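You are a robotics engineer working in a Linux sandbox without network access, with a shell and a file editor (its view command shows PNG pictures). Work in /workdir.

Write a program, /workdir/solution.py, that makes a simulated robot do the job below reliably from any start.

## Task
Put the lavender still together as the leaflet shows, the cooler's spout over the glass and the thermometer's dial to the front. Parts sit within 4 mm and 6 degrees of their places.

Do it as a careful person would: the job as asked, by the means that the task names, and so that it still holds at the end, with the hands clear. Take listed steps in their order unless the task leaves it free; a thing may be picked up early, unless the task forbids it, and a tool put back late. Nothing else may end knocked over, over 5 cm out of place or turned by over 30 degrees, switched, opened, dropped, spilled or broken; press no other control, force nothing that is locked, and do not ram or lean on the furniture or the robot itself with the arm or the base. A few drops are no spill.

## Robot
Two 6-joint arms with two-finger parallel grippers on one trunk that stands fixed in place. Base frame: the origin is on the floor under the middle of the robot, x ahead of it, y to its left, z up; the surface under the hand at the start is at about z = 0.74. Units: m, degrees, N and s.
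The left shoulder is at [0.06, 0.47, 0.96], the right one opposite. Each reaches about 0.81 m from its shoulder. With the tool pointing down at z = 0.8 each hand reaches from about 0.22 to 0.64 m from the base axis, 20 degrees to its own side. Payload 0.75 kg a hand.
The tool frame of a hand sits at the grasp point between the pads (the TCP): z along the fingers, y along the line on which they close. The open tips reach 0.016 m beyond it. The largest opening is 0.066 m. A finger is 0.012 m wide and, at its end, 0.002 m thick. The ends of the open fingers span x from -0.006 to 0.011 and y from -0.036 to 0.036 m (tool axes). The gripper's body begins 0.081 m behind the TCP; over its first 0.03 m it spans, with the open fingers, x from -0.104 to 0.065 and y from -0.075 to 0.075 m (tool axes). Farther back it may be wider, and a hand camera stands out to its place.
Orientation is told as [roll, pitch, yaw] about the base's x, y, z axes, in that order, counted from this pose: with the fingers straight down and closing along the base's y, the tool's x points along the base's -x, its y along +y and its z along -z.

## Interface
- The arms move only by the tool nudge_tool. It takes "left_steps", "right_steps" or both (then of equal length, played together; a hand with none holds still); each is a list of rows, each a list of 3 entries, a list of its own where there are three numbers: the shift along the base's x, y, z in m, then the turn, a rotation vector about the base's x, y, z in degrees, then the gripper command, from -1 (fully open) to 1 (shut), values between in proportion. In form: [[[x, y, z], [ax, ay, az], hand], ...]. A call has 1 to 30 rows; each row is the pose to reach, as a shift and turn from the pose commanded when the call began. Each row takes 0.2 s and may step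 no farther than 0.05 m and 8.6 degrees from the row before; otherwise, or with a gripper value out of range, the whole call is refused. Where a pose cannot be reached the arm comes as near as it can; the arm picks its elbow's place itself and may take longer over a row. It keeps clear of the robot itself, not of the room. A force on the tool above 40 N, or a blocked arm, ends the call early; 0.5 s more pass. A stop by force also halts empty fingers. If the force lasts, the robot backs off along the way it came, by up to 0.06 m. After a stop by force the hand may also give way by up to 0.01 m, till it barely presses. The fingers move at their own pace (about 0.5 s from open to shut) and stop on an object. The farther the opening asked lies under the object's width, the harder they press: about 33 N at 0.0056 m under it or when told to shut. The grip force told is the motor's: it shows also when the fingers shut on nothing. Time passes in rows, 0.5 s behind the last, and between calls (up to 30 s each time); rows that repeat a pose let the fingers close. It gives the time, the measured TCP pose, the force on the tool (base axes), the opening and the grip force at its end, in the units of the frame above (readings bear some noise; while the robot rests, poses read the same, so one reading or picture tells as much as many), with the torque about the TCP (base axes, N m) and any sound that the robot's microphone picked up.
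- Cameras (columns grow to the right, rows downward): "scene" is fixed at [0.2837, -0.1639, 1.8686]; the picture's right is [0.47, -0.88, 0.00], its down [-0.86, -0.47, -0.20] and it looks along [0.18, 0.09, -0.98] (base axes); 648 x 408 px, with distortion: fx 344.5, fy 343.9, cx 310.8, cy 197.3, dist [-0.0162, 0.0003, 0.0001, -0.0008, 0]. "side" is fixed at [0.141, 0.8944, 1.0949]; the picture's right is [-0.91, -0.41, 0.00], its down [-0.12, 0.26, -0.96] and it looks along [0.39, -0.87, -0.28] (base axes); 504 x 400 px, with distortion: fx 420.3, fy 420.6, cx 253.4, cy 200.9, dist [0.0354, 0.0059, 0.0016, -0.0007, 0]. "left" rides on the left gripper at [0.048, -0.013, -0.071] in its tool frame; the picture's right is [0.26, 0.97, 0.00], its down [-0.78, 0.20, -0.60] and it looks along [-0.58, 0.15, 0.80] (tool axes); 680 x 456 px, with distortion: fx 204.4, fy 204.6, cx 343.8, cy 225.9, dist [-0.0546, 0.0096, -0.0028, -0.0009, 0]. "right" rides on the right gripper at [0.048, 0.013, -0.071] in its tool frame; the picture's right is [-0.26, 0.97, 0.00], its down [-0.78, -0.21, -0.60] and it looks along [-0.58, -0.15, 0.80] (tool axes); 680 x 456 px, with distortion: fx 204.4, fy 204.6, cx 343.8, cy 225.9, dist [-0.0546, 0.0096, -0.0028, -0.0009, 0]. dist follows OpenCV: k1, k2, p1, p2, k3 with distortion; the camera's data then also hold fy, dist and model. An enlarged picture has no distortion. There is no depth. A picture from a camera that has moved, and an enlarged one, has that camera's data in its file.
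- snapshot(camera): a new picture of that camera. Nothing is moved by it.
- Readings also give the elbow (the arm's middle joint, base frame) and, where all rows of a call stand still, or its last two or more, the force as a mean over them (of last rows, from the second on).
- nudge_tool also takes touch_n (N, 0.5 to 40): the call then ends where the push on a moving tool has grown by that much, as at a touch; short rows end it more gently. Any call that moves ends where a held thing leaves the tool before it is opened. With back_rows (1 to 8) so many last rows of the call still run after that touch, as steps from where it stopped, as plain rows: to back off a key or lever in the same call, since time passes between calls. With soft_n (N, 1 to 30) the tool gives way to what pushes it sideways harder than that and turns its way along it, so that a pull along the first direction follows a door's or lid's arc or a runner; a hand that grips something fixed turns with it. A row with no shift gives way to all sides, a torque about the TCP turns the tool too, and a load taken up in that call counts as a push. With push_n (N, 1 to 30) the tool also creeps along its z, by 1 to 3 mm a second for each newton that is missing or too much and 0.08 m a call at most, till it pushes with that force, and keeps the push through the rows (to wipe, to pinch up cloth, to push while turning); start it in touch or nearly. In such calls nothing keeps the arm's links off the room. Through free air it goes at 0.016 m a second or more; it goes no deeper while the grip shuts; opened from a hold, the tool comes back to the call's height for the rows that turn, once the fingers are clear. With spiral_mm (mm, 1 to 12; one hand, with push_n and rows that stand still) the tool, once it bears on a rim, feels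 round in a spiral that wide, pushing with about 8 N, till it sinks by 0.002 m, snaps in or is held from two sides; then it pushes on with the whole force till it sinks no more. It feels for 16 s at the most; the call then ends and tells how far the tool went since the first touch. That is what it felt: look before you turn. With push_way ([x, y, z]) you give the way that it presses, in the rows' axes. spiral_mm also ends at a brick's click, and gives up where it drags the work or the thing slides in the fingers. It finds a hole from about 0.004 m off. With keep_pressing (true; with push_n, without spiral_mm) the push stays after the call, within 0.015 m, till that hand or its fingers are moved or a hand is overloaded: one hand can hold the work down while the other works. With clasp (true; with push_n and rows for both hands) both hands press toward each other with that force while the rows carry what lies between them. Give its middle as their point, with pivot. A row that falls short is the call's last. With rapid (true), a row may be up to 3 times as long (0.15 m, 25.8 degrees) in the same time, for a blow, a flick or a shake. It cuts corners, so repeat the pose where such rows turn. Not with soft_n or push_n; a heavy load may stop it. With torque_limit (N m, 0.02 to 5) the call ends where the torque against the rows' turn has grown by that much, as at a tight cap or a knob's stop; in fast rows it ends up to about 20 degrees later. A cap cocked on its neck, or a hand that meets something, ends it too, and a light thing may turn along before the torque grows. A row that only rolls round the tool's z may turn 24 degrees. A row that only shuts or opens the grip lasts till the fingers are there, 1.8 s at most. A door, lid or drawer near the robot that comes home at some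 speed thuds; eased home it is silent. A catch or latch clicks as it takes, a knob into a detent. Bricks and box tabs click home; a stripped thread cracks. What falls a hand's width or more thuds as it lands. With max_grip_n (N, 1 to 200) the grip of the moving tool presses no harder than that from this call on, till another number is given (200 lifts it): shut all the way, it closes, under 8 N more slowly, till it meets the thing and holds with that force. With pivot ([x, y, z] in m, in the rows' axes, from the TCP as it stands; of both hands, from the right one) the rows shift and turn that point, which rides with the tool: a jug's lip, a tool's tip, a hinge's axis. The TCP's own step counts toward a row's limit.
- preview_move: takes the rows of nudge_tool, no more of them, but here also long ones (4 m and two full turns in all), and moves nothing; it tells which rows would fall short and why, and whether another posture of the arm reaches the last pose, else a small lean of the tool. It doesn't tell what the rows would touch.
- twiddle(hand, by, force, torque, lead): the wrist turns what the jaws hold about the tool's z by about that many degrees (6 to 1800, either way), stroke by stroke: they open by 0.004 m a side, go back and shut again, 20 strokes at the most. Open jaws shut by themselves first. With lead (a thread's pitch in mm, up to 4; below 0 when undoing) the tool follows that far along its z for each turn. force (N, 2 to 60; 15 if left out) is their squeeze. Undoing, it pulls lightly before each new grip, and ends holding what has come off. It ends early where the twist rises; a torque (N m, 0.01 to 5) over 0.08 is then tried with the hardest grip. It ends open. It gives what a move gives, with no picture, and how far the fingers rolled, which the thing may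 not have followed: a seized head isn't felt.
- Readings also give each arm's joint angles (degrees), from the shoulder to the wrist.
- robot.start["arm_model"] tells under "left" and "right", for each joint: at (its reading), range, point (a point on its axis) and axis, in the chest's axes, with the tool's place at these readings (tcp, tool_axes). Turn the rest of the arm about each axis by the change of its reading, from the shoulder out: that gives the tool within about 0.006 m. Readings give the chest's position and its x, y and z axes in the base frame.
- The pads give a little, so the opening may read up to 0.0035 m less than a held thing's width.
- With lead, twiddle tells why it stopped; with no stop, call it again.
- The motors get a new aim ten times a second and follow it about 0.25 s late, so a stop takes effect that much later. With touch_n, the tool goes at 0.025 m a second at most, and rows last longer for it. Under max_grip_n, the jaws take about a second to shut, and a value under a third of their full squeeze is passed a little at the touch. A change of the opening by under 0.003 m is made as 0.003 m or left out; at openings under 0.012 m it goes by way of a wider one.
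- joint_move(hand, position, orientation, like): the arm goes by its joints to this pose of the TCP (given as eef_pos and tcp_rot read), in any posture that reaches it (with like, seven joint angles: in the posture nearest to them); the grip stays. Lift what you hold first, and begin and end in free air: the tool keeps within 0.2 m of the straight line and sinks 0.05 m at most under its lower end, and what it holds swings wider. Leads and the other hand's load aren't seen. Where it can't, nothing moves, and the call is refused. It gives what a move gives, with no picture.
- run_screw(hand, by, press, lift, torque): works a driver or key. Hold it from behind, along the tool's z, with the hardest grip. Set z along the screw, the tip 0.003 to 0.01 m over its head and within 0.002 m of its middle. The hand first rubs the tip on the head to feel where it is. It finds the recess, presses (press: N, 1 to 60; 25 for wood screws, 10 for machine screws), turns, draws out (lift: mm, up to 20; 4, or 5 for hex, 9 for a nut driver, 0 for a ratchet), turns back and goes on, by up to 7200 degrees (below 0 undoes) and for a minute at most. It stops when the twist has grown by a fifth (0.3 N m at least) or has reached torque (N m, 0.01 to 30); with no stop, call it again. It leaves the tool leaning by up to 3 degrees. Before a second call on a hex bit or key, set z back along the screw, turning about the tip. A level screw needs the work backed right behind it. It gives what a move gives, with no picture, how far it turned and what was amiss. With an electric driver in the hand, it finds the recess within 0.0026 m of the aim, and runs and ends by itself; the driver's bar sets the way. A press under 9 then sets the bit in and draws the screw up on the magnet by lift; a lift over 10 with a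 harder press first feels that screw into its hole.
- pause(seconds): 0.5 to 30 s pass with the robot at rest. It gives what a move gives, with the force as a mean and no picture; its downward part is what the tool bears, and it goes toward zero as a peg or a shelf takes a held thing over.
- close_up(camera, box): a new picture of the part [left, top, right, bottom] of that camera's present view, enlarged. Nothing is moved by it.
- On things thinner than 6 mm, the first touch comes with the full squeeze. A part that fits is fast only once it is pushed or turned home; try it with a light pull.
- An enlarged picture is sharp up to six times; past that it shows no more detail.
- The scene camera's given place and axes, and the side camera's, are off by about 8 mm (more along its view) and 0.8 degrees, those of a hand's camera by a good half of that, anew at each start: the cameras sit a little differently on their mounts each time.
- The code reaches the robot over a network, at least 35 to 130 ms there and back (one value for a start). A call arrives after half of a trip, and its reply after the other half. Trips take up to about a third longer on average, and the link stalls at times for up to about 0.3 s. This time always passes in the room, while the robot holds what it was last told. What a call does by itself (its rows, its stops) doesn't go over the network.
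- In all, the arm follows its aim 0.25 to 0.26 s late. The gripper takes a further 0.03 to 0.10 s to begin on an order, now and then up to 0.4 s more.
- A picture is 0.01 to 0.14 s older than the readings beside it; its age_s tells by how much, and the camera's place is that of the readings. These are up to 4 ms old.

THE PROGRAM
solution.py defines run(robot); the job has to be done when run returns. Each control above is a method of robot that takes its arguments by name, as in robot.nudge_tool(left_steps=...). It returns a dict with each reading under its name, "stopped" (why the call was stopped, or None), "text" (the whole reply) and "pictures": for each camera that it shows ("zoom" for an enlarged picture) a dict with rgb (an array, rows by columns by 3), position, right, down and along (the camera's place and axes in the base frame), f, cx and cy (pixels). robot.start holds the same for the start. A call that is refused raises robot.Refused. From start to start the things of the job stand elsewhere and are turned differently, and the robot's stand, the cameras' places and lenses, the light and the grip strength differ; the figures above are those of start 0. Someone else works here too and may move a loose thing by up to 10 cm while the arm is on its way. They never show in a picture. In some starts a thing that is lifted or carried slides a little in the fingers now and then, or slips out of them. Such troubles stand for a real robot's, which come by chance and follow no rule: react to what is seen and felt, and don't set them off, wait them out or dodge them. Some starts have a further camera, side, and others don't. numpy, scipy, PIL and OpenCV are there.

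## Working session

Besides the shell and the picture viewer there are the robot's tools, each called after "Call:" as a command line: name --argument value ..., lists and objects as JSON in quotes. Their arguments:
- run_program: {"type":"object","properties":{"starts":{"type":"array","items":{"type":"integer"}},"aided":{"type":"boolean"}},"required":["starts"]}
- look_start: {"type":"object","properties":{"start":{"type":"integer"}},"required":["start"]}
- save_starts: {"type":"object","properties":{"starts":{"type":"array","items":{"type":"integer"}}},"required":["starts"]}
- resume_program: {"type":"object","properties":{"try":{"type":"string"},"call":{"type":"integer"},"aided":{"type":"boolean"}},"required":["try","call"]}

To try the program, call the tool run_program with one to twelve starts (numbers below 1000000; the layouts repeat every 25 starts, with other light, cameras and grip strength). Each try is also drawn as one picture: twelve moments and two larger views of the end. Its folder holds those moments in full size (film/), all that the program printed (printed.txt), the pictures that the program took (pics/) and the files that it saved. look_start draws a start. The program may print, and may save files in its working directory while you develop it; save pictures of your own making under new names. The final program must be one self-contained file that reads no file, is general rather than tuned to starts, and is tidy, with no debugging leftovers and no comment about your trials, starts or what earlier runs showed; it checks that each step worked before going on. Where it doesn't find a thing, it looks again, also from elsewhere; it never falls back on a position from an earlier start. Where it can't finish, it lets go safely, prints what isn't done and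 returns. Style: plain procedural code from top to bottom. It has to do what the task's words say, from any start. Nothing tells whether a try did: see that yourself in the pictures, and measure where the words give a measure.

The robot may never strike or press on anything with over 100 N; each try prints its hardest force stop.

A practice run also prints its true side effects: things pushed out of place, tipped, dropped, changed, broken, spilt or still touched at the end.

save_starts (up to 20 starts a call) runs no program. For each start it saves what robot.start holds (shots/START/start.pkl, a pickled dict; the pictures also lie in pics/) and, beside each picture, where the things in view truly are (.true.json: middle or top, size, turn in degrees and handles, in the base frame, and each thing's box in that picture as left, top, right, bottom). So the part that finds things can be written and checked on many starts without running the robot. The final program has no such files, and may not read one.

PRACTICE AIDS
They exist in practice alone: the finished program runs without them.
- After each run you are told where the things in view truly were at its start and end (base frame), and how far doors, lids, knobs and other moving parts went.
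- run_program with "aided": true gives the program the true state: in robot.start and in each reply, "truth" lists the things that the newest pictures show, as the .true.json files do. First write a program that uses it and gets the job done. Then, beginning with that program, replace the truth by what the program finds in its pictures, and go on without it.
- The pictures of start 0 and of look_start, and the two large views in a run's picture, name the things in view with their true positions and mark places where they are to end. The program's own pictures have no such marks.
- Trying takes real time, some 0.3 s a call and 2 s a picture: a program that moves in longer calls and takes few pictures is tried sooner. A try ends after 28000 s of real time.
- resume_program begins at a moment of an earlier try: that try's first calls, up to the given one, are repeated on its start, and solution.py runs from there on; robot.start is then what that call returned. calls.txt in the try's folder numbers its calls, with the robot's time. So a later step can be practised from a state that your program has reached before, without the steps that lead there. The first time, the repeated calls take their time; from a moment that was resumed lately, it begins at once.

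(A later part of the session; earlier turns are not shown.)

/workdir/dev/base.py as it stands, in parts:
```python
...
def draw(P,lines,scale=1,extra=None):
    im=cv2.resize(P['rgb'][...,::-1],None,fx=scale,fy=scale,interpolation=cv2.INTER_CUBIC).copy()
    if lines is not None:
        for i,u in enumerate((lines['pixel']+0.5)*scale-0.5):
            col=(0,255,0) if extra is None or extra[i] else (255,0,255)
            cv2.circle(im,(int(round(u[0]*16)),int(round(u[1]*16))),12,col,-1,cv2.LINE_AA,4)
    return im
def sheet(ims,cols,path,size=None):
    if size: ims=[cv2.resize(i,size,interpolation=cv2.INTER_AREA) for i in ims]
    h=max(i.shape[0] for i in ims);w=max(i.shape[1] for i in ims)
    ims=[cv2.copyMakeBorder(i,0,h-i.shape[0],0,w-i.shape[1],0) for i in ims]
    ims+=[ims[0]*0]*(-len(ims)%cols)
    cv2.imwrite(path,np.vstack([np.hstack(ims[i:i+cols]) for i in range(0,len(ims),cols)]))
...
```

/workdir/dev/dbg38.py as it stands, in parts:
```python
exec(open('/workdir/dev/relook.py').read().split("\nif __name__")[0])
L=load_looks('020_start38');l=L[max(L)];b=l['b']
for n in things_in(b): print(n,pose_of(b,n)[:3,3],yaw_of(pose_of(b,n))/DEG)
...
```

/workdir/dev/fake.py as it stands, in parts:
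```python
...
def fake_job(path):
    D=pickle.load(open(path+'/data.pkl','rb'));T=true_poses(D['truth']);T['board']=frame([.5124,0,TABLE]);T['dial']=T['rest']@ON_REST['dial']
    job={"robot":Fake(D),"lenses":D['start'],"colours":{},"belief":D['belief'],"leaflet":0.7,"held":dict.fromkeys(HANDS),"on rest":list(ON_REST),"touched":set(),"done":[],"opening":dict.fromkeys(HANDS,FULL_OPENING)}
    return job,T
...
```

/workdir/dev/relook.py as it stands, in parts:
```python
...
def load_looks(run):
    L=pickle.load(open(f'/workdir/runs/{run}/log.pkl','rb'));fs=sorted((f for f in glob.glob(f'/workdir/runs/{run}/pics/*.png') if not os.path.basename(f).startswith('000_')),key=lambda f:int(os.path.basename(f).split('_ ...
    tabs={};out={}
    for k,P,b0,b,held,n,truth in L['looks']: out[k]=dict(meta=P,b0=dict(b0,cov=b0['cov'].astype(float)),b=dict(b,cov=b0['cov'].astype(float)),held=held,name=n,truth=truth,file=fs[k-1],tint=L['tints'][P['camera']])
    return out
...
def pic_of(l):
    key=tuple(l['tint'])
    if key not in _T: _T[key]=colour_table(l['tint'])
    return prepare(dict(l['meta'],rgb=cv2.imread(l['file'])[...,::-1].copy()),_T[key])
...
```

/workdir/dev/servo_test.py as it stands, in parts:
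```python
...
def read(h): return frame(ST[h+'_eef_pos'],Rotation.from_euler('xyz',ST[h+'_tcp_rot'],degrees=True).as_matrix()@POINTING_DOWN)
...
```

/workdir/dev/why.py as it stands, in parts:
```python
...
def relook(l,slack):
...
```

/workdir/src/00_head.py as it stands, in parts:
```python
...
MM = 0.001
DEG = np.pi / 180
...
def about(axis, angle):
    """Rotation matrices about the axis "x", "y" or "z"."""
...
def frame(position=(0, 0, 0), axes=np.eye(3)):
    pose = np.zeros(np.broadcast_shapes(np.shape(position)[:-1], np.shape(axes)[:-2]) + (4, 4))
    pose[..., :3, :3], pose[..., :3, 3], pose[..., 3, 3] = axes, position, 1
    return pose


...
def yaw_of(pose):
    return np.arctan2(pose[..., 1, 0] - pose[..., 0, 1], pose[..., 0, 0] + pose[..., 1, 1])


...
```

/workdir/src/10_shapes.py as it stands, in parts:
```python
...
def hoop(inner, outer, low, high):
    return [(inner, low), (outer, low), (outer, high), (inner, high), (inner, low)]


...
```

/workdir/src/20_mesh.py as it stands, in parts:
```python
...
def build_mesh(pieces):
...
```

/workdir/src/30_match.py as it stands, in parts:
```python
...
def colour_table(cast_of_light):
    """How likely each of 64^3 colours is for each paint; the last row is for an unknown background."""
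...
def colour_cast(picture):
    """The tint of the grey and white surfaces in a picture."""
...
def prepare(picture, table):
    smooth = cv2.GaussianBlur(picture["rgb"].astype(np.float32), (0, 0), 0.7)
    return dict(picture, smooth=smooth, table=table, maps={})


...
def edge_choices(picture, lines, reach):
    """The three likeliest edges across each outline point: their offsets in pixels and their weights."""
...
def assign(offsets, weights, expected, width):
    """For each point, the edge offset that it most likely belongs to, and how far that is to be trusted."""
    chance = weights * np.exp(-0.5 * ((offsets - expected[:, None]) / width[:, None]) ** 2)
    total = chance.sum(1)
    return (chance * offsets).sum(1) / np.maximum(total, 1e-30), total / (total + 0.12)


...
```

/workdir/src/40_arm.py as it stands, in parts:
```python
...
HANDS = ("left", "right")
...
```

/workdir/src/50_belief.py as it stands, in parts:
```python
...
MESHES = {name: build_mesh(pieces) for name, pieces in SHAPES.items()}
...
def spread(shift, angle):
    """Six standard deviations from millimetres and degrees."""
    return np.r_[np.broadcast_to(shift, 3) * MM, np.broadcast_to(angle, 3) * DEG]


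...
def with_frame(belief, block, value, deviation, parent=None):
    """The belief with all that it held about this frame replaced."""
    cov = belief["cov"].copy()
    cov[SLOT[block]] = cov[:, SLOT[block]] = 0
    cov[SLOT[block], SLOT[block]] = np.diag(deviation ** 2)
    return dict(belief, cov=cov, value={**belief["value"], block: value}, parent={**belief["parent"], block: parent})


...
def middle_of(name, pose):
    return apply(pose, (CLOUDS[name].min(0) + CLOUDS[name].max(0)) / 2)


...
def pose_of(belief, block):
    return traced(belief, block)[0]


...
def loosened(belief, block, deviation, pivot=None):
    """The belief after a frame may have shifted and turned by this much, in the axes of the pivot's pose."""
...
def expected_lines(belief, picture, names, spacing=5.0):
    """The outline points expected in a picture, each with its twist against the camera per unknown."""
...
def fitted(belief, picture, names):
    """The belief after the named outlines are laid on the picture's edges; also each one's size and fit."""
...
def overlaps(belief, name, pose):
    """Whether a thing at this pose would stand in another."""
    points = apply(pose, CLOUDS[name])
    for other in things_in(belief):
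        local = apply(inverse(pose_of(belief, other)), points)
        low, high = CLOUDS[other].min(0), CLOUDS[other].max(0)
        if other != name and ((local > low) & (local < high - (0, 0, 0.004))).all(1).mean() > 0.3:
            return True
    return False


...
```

```bash
cd /workdir; sed -i 's/(local < high - (0, 0, 0.004))/(local < high - (0, 0, 0.007))/' src/50_belief.py; cat > dev/coil10.py <<'E'
exec(open('/workdir/dev/fake.py').read())
import os
def coil_views():
    out=[]
    for path in sorted(glob.glob('runs/021_start*')):
        job,T=fake_job(path);D=job['robot'].D
        for h in HANDS:
            P=D['tiles'][h][2];P=prepare(dict(P,camera=h),colour_table(colour_cast(D['start'][h])))
            b=with_frame(job['belief'],'coil',T['coil'],spread((8,8,1),(.1,.1,.01)))
            for _ in range(2):
                b,f=fitted(loosened(b,'coil',spread((2,2,2),(1,1,0))),P,['coil'])
            out.append((path[-2:],h,P,b,f))
    return out
def crop(P,b,n,raw=False,size=(450,450),sp=4):
    L=expected_lines(b,P,[n],sp);u=L['pixel'];c=(u.min(0)+u.max(0))/2;hh=np.ptp(u,axis=0).max()*.55;s=size[0]/hh/2
    im=draw(P,None if raw else L,s);x,y=((c-hh)*s).astype(int)
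    return cv2.warpAffine(im,np.float32([[1,0,-x],[0,1,-y]]),size)
if __name__=='__main__':
    V=coil_views();ims=[]
    for s,h,P,b,f in V: print(s,h,int(P['f']),f,round(yaw_of(pose_of(b,'coil'))/DEG))
    good=sorted([v for v in V if 'coil' in v[4]],key=lambda v:-v[4]['coil'][0])
    for s,h,P,b,f in good[:6]: ims+=[crop(P,b,'coil',True),crop(P,b,'coil')]
    sheet(ims,4,'v/a.png',(400,400))
E
python3 dev/coil10.py
```

```text
31 left 768 {'coil': (np.int64(250), np.float64(0.8350188904755821))} 13
31 right 204 {'coil': (np.int64(65), np.float64(0.8226314598611967))} 13
38 left 988 {'coil': (np.int64(269), np.float64(0.4198858173858933))} 8
38 right 255 {'coil': (np.int64(161), np.float64(0.5885450887234226))} 8
50 left 771 {'coil': (np.int64(237), np.float64(0.7906714749409782))} 2
50 right 204 {'coil': (np.int64(54), np.float64(0.6468647030490509))} 2
51 left 825 {'coil': (np.int64(246), np.float64(0.6036632317775283))} -33
51 right 398 {'coil': (np.int64(169), np.float64(0.6441230935206058))} -33
52 left 763 {'coil': (np.int64(224), np.float64(0.8220978883133971))} 1
52 right 204 {'coil': (np.int64(47), np.float64(0.7175116121243049))} 1
53 left 952 {'coil': (np.int64(260), np.float64(0.7493223662367867))} -6
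53 right 231 {'coil': (np.int64(154), np.float64(0.5645805160737666))} -6
54 left 862 {'coil': (np.int64(249), np.float64(0.7374051155365089))} 32
54 right 218 {'coil': (np.int64(103), np.float64(0.5871083977696739))} 32
55 left 1172 {'coil': (np.int64(222), np.float64(0.7596464303361666))} -38
55 right 727 {'coil': (np.int64(241), np.float64(0.40464122053684604))} -38
57 left 971 {'coil': (np.int64(239), np.float64(0.3907654096860132))} 2
57 right 417 {'coil': (np.int64(234), np.float64(0.6431133283708891))} 2
58 left 814 {'coil': (np.int64(225), np.float64(0.7992505770926525))} -26
58 right 204 {'coil': (np.int64(99), np.float64(0.6494297365133281))} -26
59 left 806 {'coil': (np.int64(233), np.float64(0.8148293883062003))} -21
59 right 204 {'coil': (np.int64(92), np.float64(0.6648371140126502))} -21
60 left 791 {'coil': (np.int64(283), np.float64(0.8157014750052202))} 26
60 right 204 {'coil': (np.int64(76), np.float64(0.6969832403526619))} 26
```

View /workdir/v/a.png

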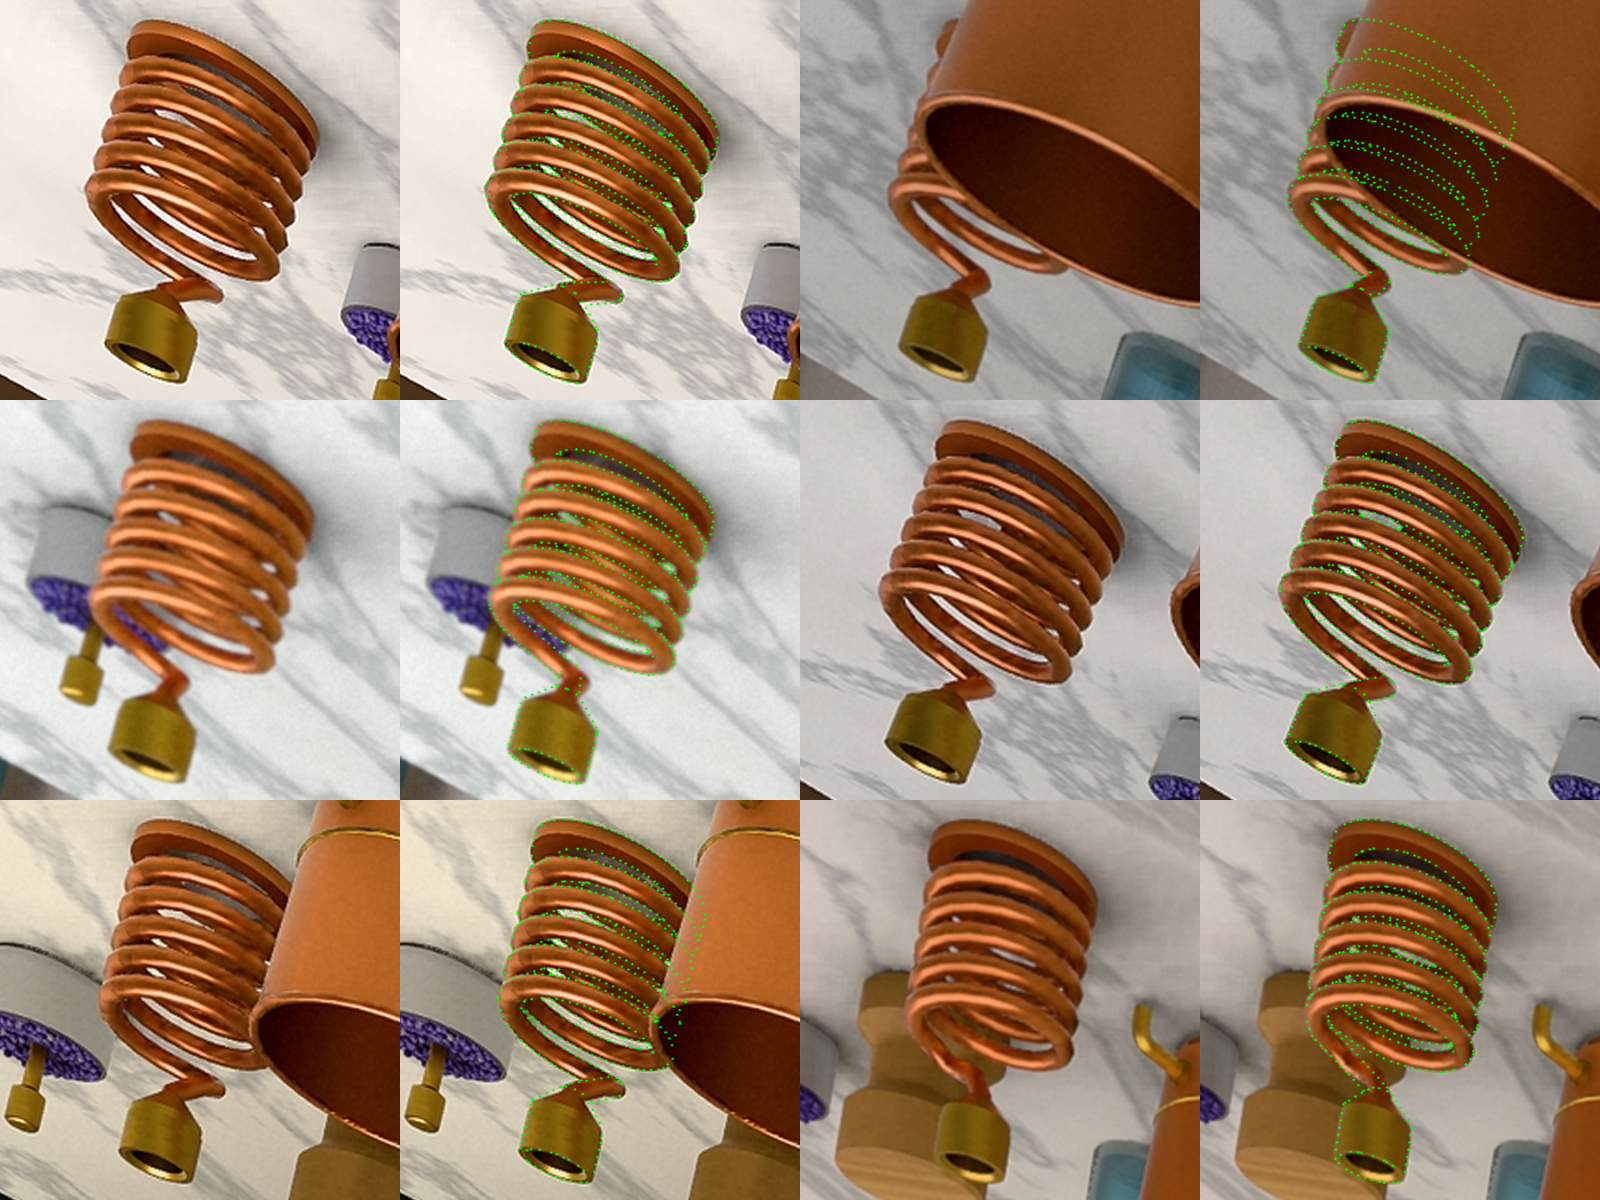

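```bash
cd /workdir; cat > dev/coil11.py <<'E'
exec(open('/workdir/dev/coil10.py').read().split("\nif __name__")[0])
exec(open('/workdir/dev/relook.py').read().split("\nif __name__")[0].split('\n',1)[1])
def shape(p,seg):
    A=np.arange(5*seg+1)*2*np.pi/seg
    return [("round","copper",hoop(p['hin'],p['hout'],0,p['hz'])),
      ("tube","copper",[(p['R']*np.sin(a),-p['R']*np.cos(a),p['z0']+(p['z1']-p['z0'])*a/A[-1]) for a in A]+[(p['cx'],p['cy'],p['cz']),(0,0,p['ez'])],p['r']),
      ("round","copper",[(0,p['kz']),(p['k0'],p['kz']),(p['k1'],p['sz'])]),
      ("round","brass",[(0,p['sz']),(p['sr'],p['sz']),(p['sr'],p['top']),(9.5,p['top']),(8.2,p['top']-2),(8,92),(0,92)])]
p=dict(hin=20,hout=26.8,hz=5,R=23.5,z0=8.4,z1=60.1,cx=10,cy=-15.5,cz=65,ez=79.5,r=3.5,kz=79,k0=3.5,k1=9,sz=87.6,sr=11.1,top=105)
seg=int(sys.argv[1])
V=[(P,b) for s,h,P,b,f in coil_views() if f.get('coil',(0,0))[1]>.62 and (s,h) not in(('54','left'),('55','left'))]
for run in ('27','31','35','43','47','29','32','37'):
    L=load_looks('020_start'+run);k=0
    for l in L.values():
        if l['name']=='coil' and l['meta']['camera']=='right' and l['meta']['f']<300 and k<4 and np.abs(middle_of('coil',pose_of(l['b'],'coil'))-pose_of(l['b'],'right tool')[:3,3]).max()<.12:
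            k+=1
            if k in(1,3):
                b=l['b'];q=pose_of(b,'coil');b=dict(b,cov=b['cov']*0)
                b=with_frame(b,'coil',frame(q[:3,3],about('z',(l['truth']['coil']['yaw']+90)*DEG)),spread((1,1,.5),(.2,.2,.01)))
                V.append((pic_of(l),b))
print(len(V))
def setp(p): MESHES['coil']=build_mesh(shape(p,seg))
def score():
    t=[]
    for P,b in V:
        L=expected_lines(b,P,['coil'],4.);w=np.hypot(.6,.25*MM*L['scale'])
        tr=assign(*edge_choices(P,L,4),np.zeros(len(w)),w)[1];t.append(tr.mean())
    return np.mean(t)
for it,step in enumerate((.8,.5,.4,.25)):
    setp(p);V=[(P,fitted(loosened(b,'coil',spread((.7,.7,.7),(.2,.2,0))),P,['coil'])[0]) for P,b in V];s0=score()
    for k in p:
        st=step*(2 if k in('cx','cy','cz','ez','kz','k0','k1') else .6)
        ss=[]
        for d in(-st,st): setp(dict(p,**{k:p[k]+d}));ss.append(score())
        c=ss[0]+ss[1]-2*s0;d=np.clip(st*.5*(ss[0]-ss[1])/c,-st,st) if c<0 else st*np.sign(ss[1]-ss[0])
        setp(dict(p,**{k:p[k]+d}));s1=score()
        if s1>s0: p[k]+=d;s0=s1
    print(seg,it,round(s0,4),{k:round(float(v),1) for k,v in p.items()},flush=True)
E
(python3 dev/coil11.py 12 > v/c12.txt 2>&1 &); timeout 570 python3 dev/coil11.py 16; sleep 5; cat v/c12.txt
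```

```text
31
16 0 0.5458 {'hin': 20.0, 'hout': 26.8, 'hz': 5.1, 'R': 23.5, 'z0': 8.3, 'z1': 60.1, 'cx': 10.0, 'cy': -15.5, 'cz': 65.0, 'ez': 79.5, 'r': 3.6, 'kz': 80.1, 'k0': 3.5, 'k1': 7.4, 'sz': 87.9, 'sr': 11.1, 'top': 105.1}
16 1 0.5493 {'hin': 20.0, 'hout': 26.9, 'hz': 5.3, 'R': 23.5, 'z0': 8.3, 'z1': 60.1, 'cx': 11.0, 'cy': -15.5, 'cz': 65.0, 'ez': 79.1, 'r': 3.6, 'kz': 80.1, 'k0': 3.5, 'k1': 8.4, 'sz': 87.9, 'sr': 11.1, 'top': 105.1}
16 2 0.5513 {'hin': 20.2, 'hout': 26.9, 'hz': 5.3, 'R': 23.5, 'z0': 8.3, 'z1': 60.1, 'cx': 11.0, 'cy': -15.1, 'cz': 65.0, 'ez': 78.4, 'r': 3.6, 'kz': 79.9, 'k0': 3.5, 'k1': 8.4, 'sz': 88.0, 'sr': 11.2, 'top': 105.1}
16 3 0.552 {'hin': 20.3, 'hout': 26.9, 'hz': 5.3, 'R': 23.5, 'z0': 8.2, 'z1': 60.0, 'cx': 11.0, 'cy': -15.1, 'cz': 65.0, 'ez': 77.9, 'r': 3.6, 'kz': 79.9, 'k0': 3.5, 'k1': 8.4, 'sz': 88.0, 'sr': 11.2, 'top': 105.1}
31
12 0 0.5407 {'hin': 20.0, 'hout': 26.8, 'hz': 5.1, 'R': 23.6, 'z0': 7.9, 'z1': 60.1, 'cx': 10.5, 'cy': -14.7, 'cz': 65.0, 'ez': 78.7, 'r': 3.5, 'kz': 80.6, 'k0': 3.7, 'k1': 9.0, 'sz': 87.8, 'sr': 11.1, 'top': 105.0}
12 1 0.5431 {'hin': 19.7, 'hout': 26.8, 'hz': 5.2, 'R': 23.6, 'z0': 7.9, 'z1': 60.1, 'cx': 10.7, 'cy': -14.7, 'cz': 65.0, 'ez': 78.7, 'r': 3.6, 'kz': 79.6, 'k0': 3.7, 'k1': 9.0, 'sz': 88.1, 'sr': 11.2, 'top': 105.0}
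12 2 0.5426 {'hin': 19.5, 'hout': 26.8, 'hz': 5.4, 'R': 23.6, 'z0': 7.9, 'z1': 60.1, 'cx': 10.7, 'cy': -14.7, 'cz': 65.0, 'ez': 78.7, 'r': 3.6, 'kz': 79.6, 'k0': 3.4, 'k1': 9.0, 'sz': 88.1, 'sr': 11.2, 'top': 105.0}
12 3 0.5455 {'hin': 19.5, 'hout': 26.8, 'hz': 5.3, 'R': 23.6, 'z0': 7.9, 'z1': 59.9, 'cx': 10.7, 'cy': -14.7, 'cz': 64.5, 'ez': 78.8, 'r': 3.6, 'kz': 79.6, 'k0': 3.4, 'k1': 9.0, 'sz': 88.1, 'sr': 11.2, 'top': 105.1}
```

```bash
cd /workdir; cat build.sh; wc -l src/*.py dev/hooks.py; cat src/00_head.py src/10_shapes.py
```

```text
#!/bin/bash
# build.sh [final] : concatenates src into solution.py (with dev hooks unless final)
cd /workdir
if [ "$1" = final ]; then cat src/*.py > solution.py; else cat src/*.py dev/hooks.py $@ > solution.py; fi
python3 -m py_compile solution.py && wc -l solution.py
   73 src/00_head.py
   80 src/10_shapes.py
  166 src/20_mesh.py
  152 src/30_match.py
   79 src/40_arm.py
  315 src/50_belief.py
  223 src/60_plan.py
  148 src/70_move.py
  246 src/75_look.py
  171 src/80_handle.py
  139 src/85_job.py
   16 src/90_run.py
   78 dev/hooks.py
 1886 total
from collections import namedtuple
from itertools import product

import cv2
import numpy as np
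from scipy.spatial import ConvexHull, cKDTree
from scipy.spatial.transform import Rotation

MM = 0.001
DEG = np.pi / 180
TABLE = 0.74


# ---------------------------------------------------------------- geometry

def turn(vector):
    return Rotation.from_rotvec(vector).as_matrix()


def turn_of(matrix):
    return Rotation.from_matrix(matrix).as_rotvec()


def about(axis, angle):
    """Rotation matrices about the axis "x", "y" or "z"."""
    k = "xyz".index(axis)
    i, j = (k + 1) % 3, (k + 2) % 3
    axes = np.zeros(np.shape(angle) + (3, 3))
    axes[..., k, k] = 1
    axes[..., i, i] = axes[..., j, j] = np.cos(angle)
    axes[..., j, i], axes[..., i, j] = np.sin(angle), -np.sin(angle)
    return axes


def frame(position=(0, 0, 0), axes=np.eye(3)):
    pose = np.zeros(np.broadcast_shapes(np.shape(position)[:-1], np.shape(axes)[:-2]) + (4, 4))
    pose[..., :3, :3], pose[..., :3, 3], pose[..., 3, 3] = axes, position, 1
    return pose


def inverse(pose):
    axes = np.swapaxes(pose[..., :3, :3], -1, -2)
    return frame(-(axes @ pose[..., :3, 3:])[..., 0], axes)


def apply(pose, points):
    origin = pose[..., None, :3, 3] if pose.ndim > 2 else pose[:3, 3]
    return np.asarray(points) @ np.swapaxes(pose[..., :3, :3], -1, -2) + origin


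def unit(vectors):
    return vectors / np.maximum(np.linalg.norm(vectors, axis=-1, keepdims=True), 1e-12)


def wrap(angle, period=2 * np.pi):
    return (angle + period / 2) % period - period / 2


def yaw_of(pose):
    return np.arctan2(pose[..., 1, 0] - pose[..., 0, 1], pose[..., 0, 0] + pose[..., 1, 1])


def moved(pose, change):
    """The pose after a shift and turn in its own axes."""
    return pose @ frame(change[:3], turn(change[3:]))


def twist_about(pose):
    """Takes a shift and turn in a frame's own axes to a shift and turn about the base origin."""
    twist = np.zeros((6, 6))
    twist[:3, :3] = twist[3:, 3:] = pose[:3, :3]
    twist[:3, 3:] = np.cross(pose[:3, 3], pose[:3, :3].T).T
    return twist

# ---------------------------------------------------------------- the parts (mm, each standing on z = 0)

PAINTS = ["copper", "brass", "wood", "oak", "black", "steel", "lavender", "glass", "blue", "white", "marble", "other"]


def hoop(inner, outer, low, high):
    return [(inner, low), (outer, low), (outer, high), (inner, high), (inner, low)]


def bead(radius, z, thick):
    return [(radius + thick * np.cos(a), z + thick * np.sin(a)) for a in np.arange(9) * np.pi / 4]


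def slab(paint, x0, x1, y0, y1, height, bevel):
    rings = [[(x0 + d, y0 + d, z), (x1 - d, y0 + d, z), (x1 - d, y1 - d, z), (x0 + d, y1 - d, z)]
             for d, z in ((bevel, 0), (0, bevel), (0, height - bevel), (bevel, height))]
    return "skin", paint, rings + [[np.mean(rings[-1], 0)] * 4]


SHAPES = {
    "board": [slab("wood", -82, 82, -154.5, 154.5, 15.6, 1.2)]
    + [("round", "brass", [(r - 4.3, 19.6), (r, 21.7), (r - 2.3, 21.8), (r - 4.3, 19.6)], (x, y, 0))
       for r, x, y in [(52, 18, 85), (30, 18, 85), (33, 18, -85), (27, -44, -85)]],
    "rest": [slab("wood", -25.6, 25.6, -194.5, 59.5, 11.7, 0.8),
             ("round", "wood", [(0, 12), (16, 12), (16, 100), (0, 100)]),
             ("round", "wood", [(0, 12), (16, 12), (16, 26), (0, 26)], (0, -170, 0)),
             ("round", "wood", [(0, 12), (11, 12), (11, 40), (0, 40)], (0, 46, 0))],
    "burner": [("round", "brass", [(0, 0), (23, 0), (24.7, 1.7), (24.8, 22), (24, 24), (8.9, 30), (8.9, 36), (0, 36)]),
               ("round", "white", [(0, 36), (3.9, 36), (3.9, 41), (2.9, 42), (0, 42)])],
    "glass": [("round", "glass", [(0, 0), (21.8, 0), (22, 49.5), (0, 49.5)]), ("round", "blue", bead(21.2, 50.7, 1.2))],
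    "stove": [("round", "black", hoop(43.4, 47, 0, 9.8)), ("round", "black", hoop(43.4, 47, 40, 57.8))]
    + [("box", "black", [(43.7, -4.8, 9), (46.5, 4.8, 40.2)], angle) for angle in range(30, 360, 60)],
    "pedestal": [("round", "oak", [(0, 0), (26.5, 0), (28, 1.6), (28, 15.8), (21, 24), (21, 41.8), (28, 50), (28, 72.8),
                                   (26, 75), (0, 75)])],
    "pot": [("round", "copper", [(0, 0), (37.5, 0), (41, 2.6), (41, 5.2), (47.4, 7.3), (52.7, 16), (56, 29), (53, 46.3),
                                 (49.6, 52.5), (41.9, 62.8), (27.8, 70), (28, 86.8), (27.9, 87.7), (27.2, 88),
                                 (26.6, 87.4), (25.7, 68), (0, 68)])]
    + [("tube", "brass", [(-14, s * 52, 46), (-12.2, s * 66, 54), (-7.4, s * 69, 55.8), (7.4, s * 69, 55.8),
                          (12.2, s * 66, 54), (14, s * 52, 46)], 2.4) for s in (-1, 1)],
    "bucket": [("round", "copper", [(0, 0), (36, 0), (36.3, 3.5), (39.8, 5.5), (43.8, 82), (44.9, 83.7), (43.4, 85),
                                    (42.6, 83.2), (38, 10), (0, 10)]),
               ("round", "brass", bead(41.3, 30, 0.9)),
               ("tube", "brass", [(-39.8, 0, 17.8), (-57.7, 0, 16.3), (-61.6, 0, 13), (-62, 0, 4)], 3.4)],
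    "column": [("round", "copper", [(20, 0), (22.6, 0), (23.8, 2.1), (24.4, 6.8), (27.8, 7.6), (27.8, 47), (28.8, 49),
                                    (27.4, 50), (26.7, 49.6), (25.7, 10), (20, 10), (20, 0)]),
               ("round", "brass", bead(28, 20.2, 0.8))],
    "coil": [("round", "copper", hoop(20, 26.8, 0, 5)),
             ("tube", "copper", [(23.3 * np.sin(a), -23.3 * np.cos(a), 8.4 + 1.645 * a)
                                 for a in np.arange(81) * np.pi / 8] + [(10, -15.5, 65), (0, 0, 79.5)], 3.5),
             ("round", "brass", [(0, 79), (4, 79), (11, 87.6), (11.1, 105), (9.5, 105), (8.2, 103), (8, 92), (0, 92)])],
    "sieve": [("round", "steel", [(0, 0), (23.5, 0), (23.5, 28), (0, 28)]),
              ("round", "lavender", [(0, 28), (22, 28), (20, 30), (0, 31)]),
              ("round", "brass", [(0, 30), (3, 30), (3, 47.5), (5.9, 47.6), (5.9, 60.5), (4.9, 61.6), (0, 61.8)])],
    "dome": [("round", "copper", [(0, 0), (22.6, 0), (23.8, 2.1), (24.4, 6.6), (27.8, 7.6), (28.6, 12.6), (38, 22),
                                  (41.8, 34), (37.3, 48.2), (25.3, 58.8), (10.8, 69), (11, 85.7), (9.6, 85.7), (9, 72),
                                  (0, 72)]),
             ("round", "brass", bead(11, 85.1, 0.8))],
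    "pipe": [("round", "copper", [(0, 103), (8.9, 103), (8.9, 133.8), (0, 133.8)]),
             ("round", "brass", [(0, 100.3), (10.8, 100.3), (10.8, 103), (0, 103)]),
             ("round", "brass", [(0, 26.5), (10.8, 26.5), (10.8, 29.2), (0, 29.2)], (0, -170, 0)),
             ("tube", "copper", [(0, 0, 118.4), (0, -66, 137.2), (0, -78, 137.3), (0, -88.5, 134.2), (0, -151.7, 107.3),
                                 (0, -163, 96.4), (0, -169.7, 80.8), (0, -170, 29)], 5.9)],
    "dial": [("disc", "brass", [(0, -6), (15.1, -6), (15.9, -5.1), (15.9, 5.1), (15.1, 6), (0, 6)], (0, 0, 60.8)),
             ("disc", "white", [(0, -6.4), (14, -6.4), (14, -6), (0, -6)], (0, 0, 60.8)),
             ("round", "brass", [(0, 40.3), (5.9, 40.3), (5.9, 45.8), (0, 45.8)]),
             ("round", "steel", [(0, 20), (2, 20), (2, 40.3), (0, 40.3)])],
}

# A finger's cross sections from the hand to the tip: z, x from, x to, y from, y to (tool axes, hand shut).
FINGER = [(-75, -16.4, 20.8, 6.8, 25.1), (-58.7, -16.2, 20.9, 6.9, 25.2), (-54.4, -23.5, 27.6, 6.5, 24.9),
          (-48.3, -22.8, 29.2, 5.8, 24.3), (-44.4, -21.6, 27.7, 5.6, 24.9), (-38.9, -19.3, 21.2, 4.9, 24.3),
          (15.9, 0.4, 10.0, -0.4, 1.2)]


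def finger_shape(side):
    rings = [[(x0, y0, z), (x1, y0, z), (x1, y1, z), (x0, y1, z)] for z, x0, x1, y0, y1 in FINGER]
    rings = np.array(rings + [[np.mean(rings[-1], 0)] * 4])
    return [("skin", "black", rings if side > 0 else rings[:, ::-1] * (1, -1, 1))]
```

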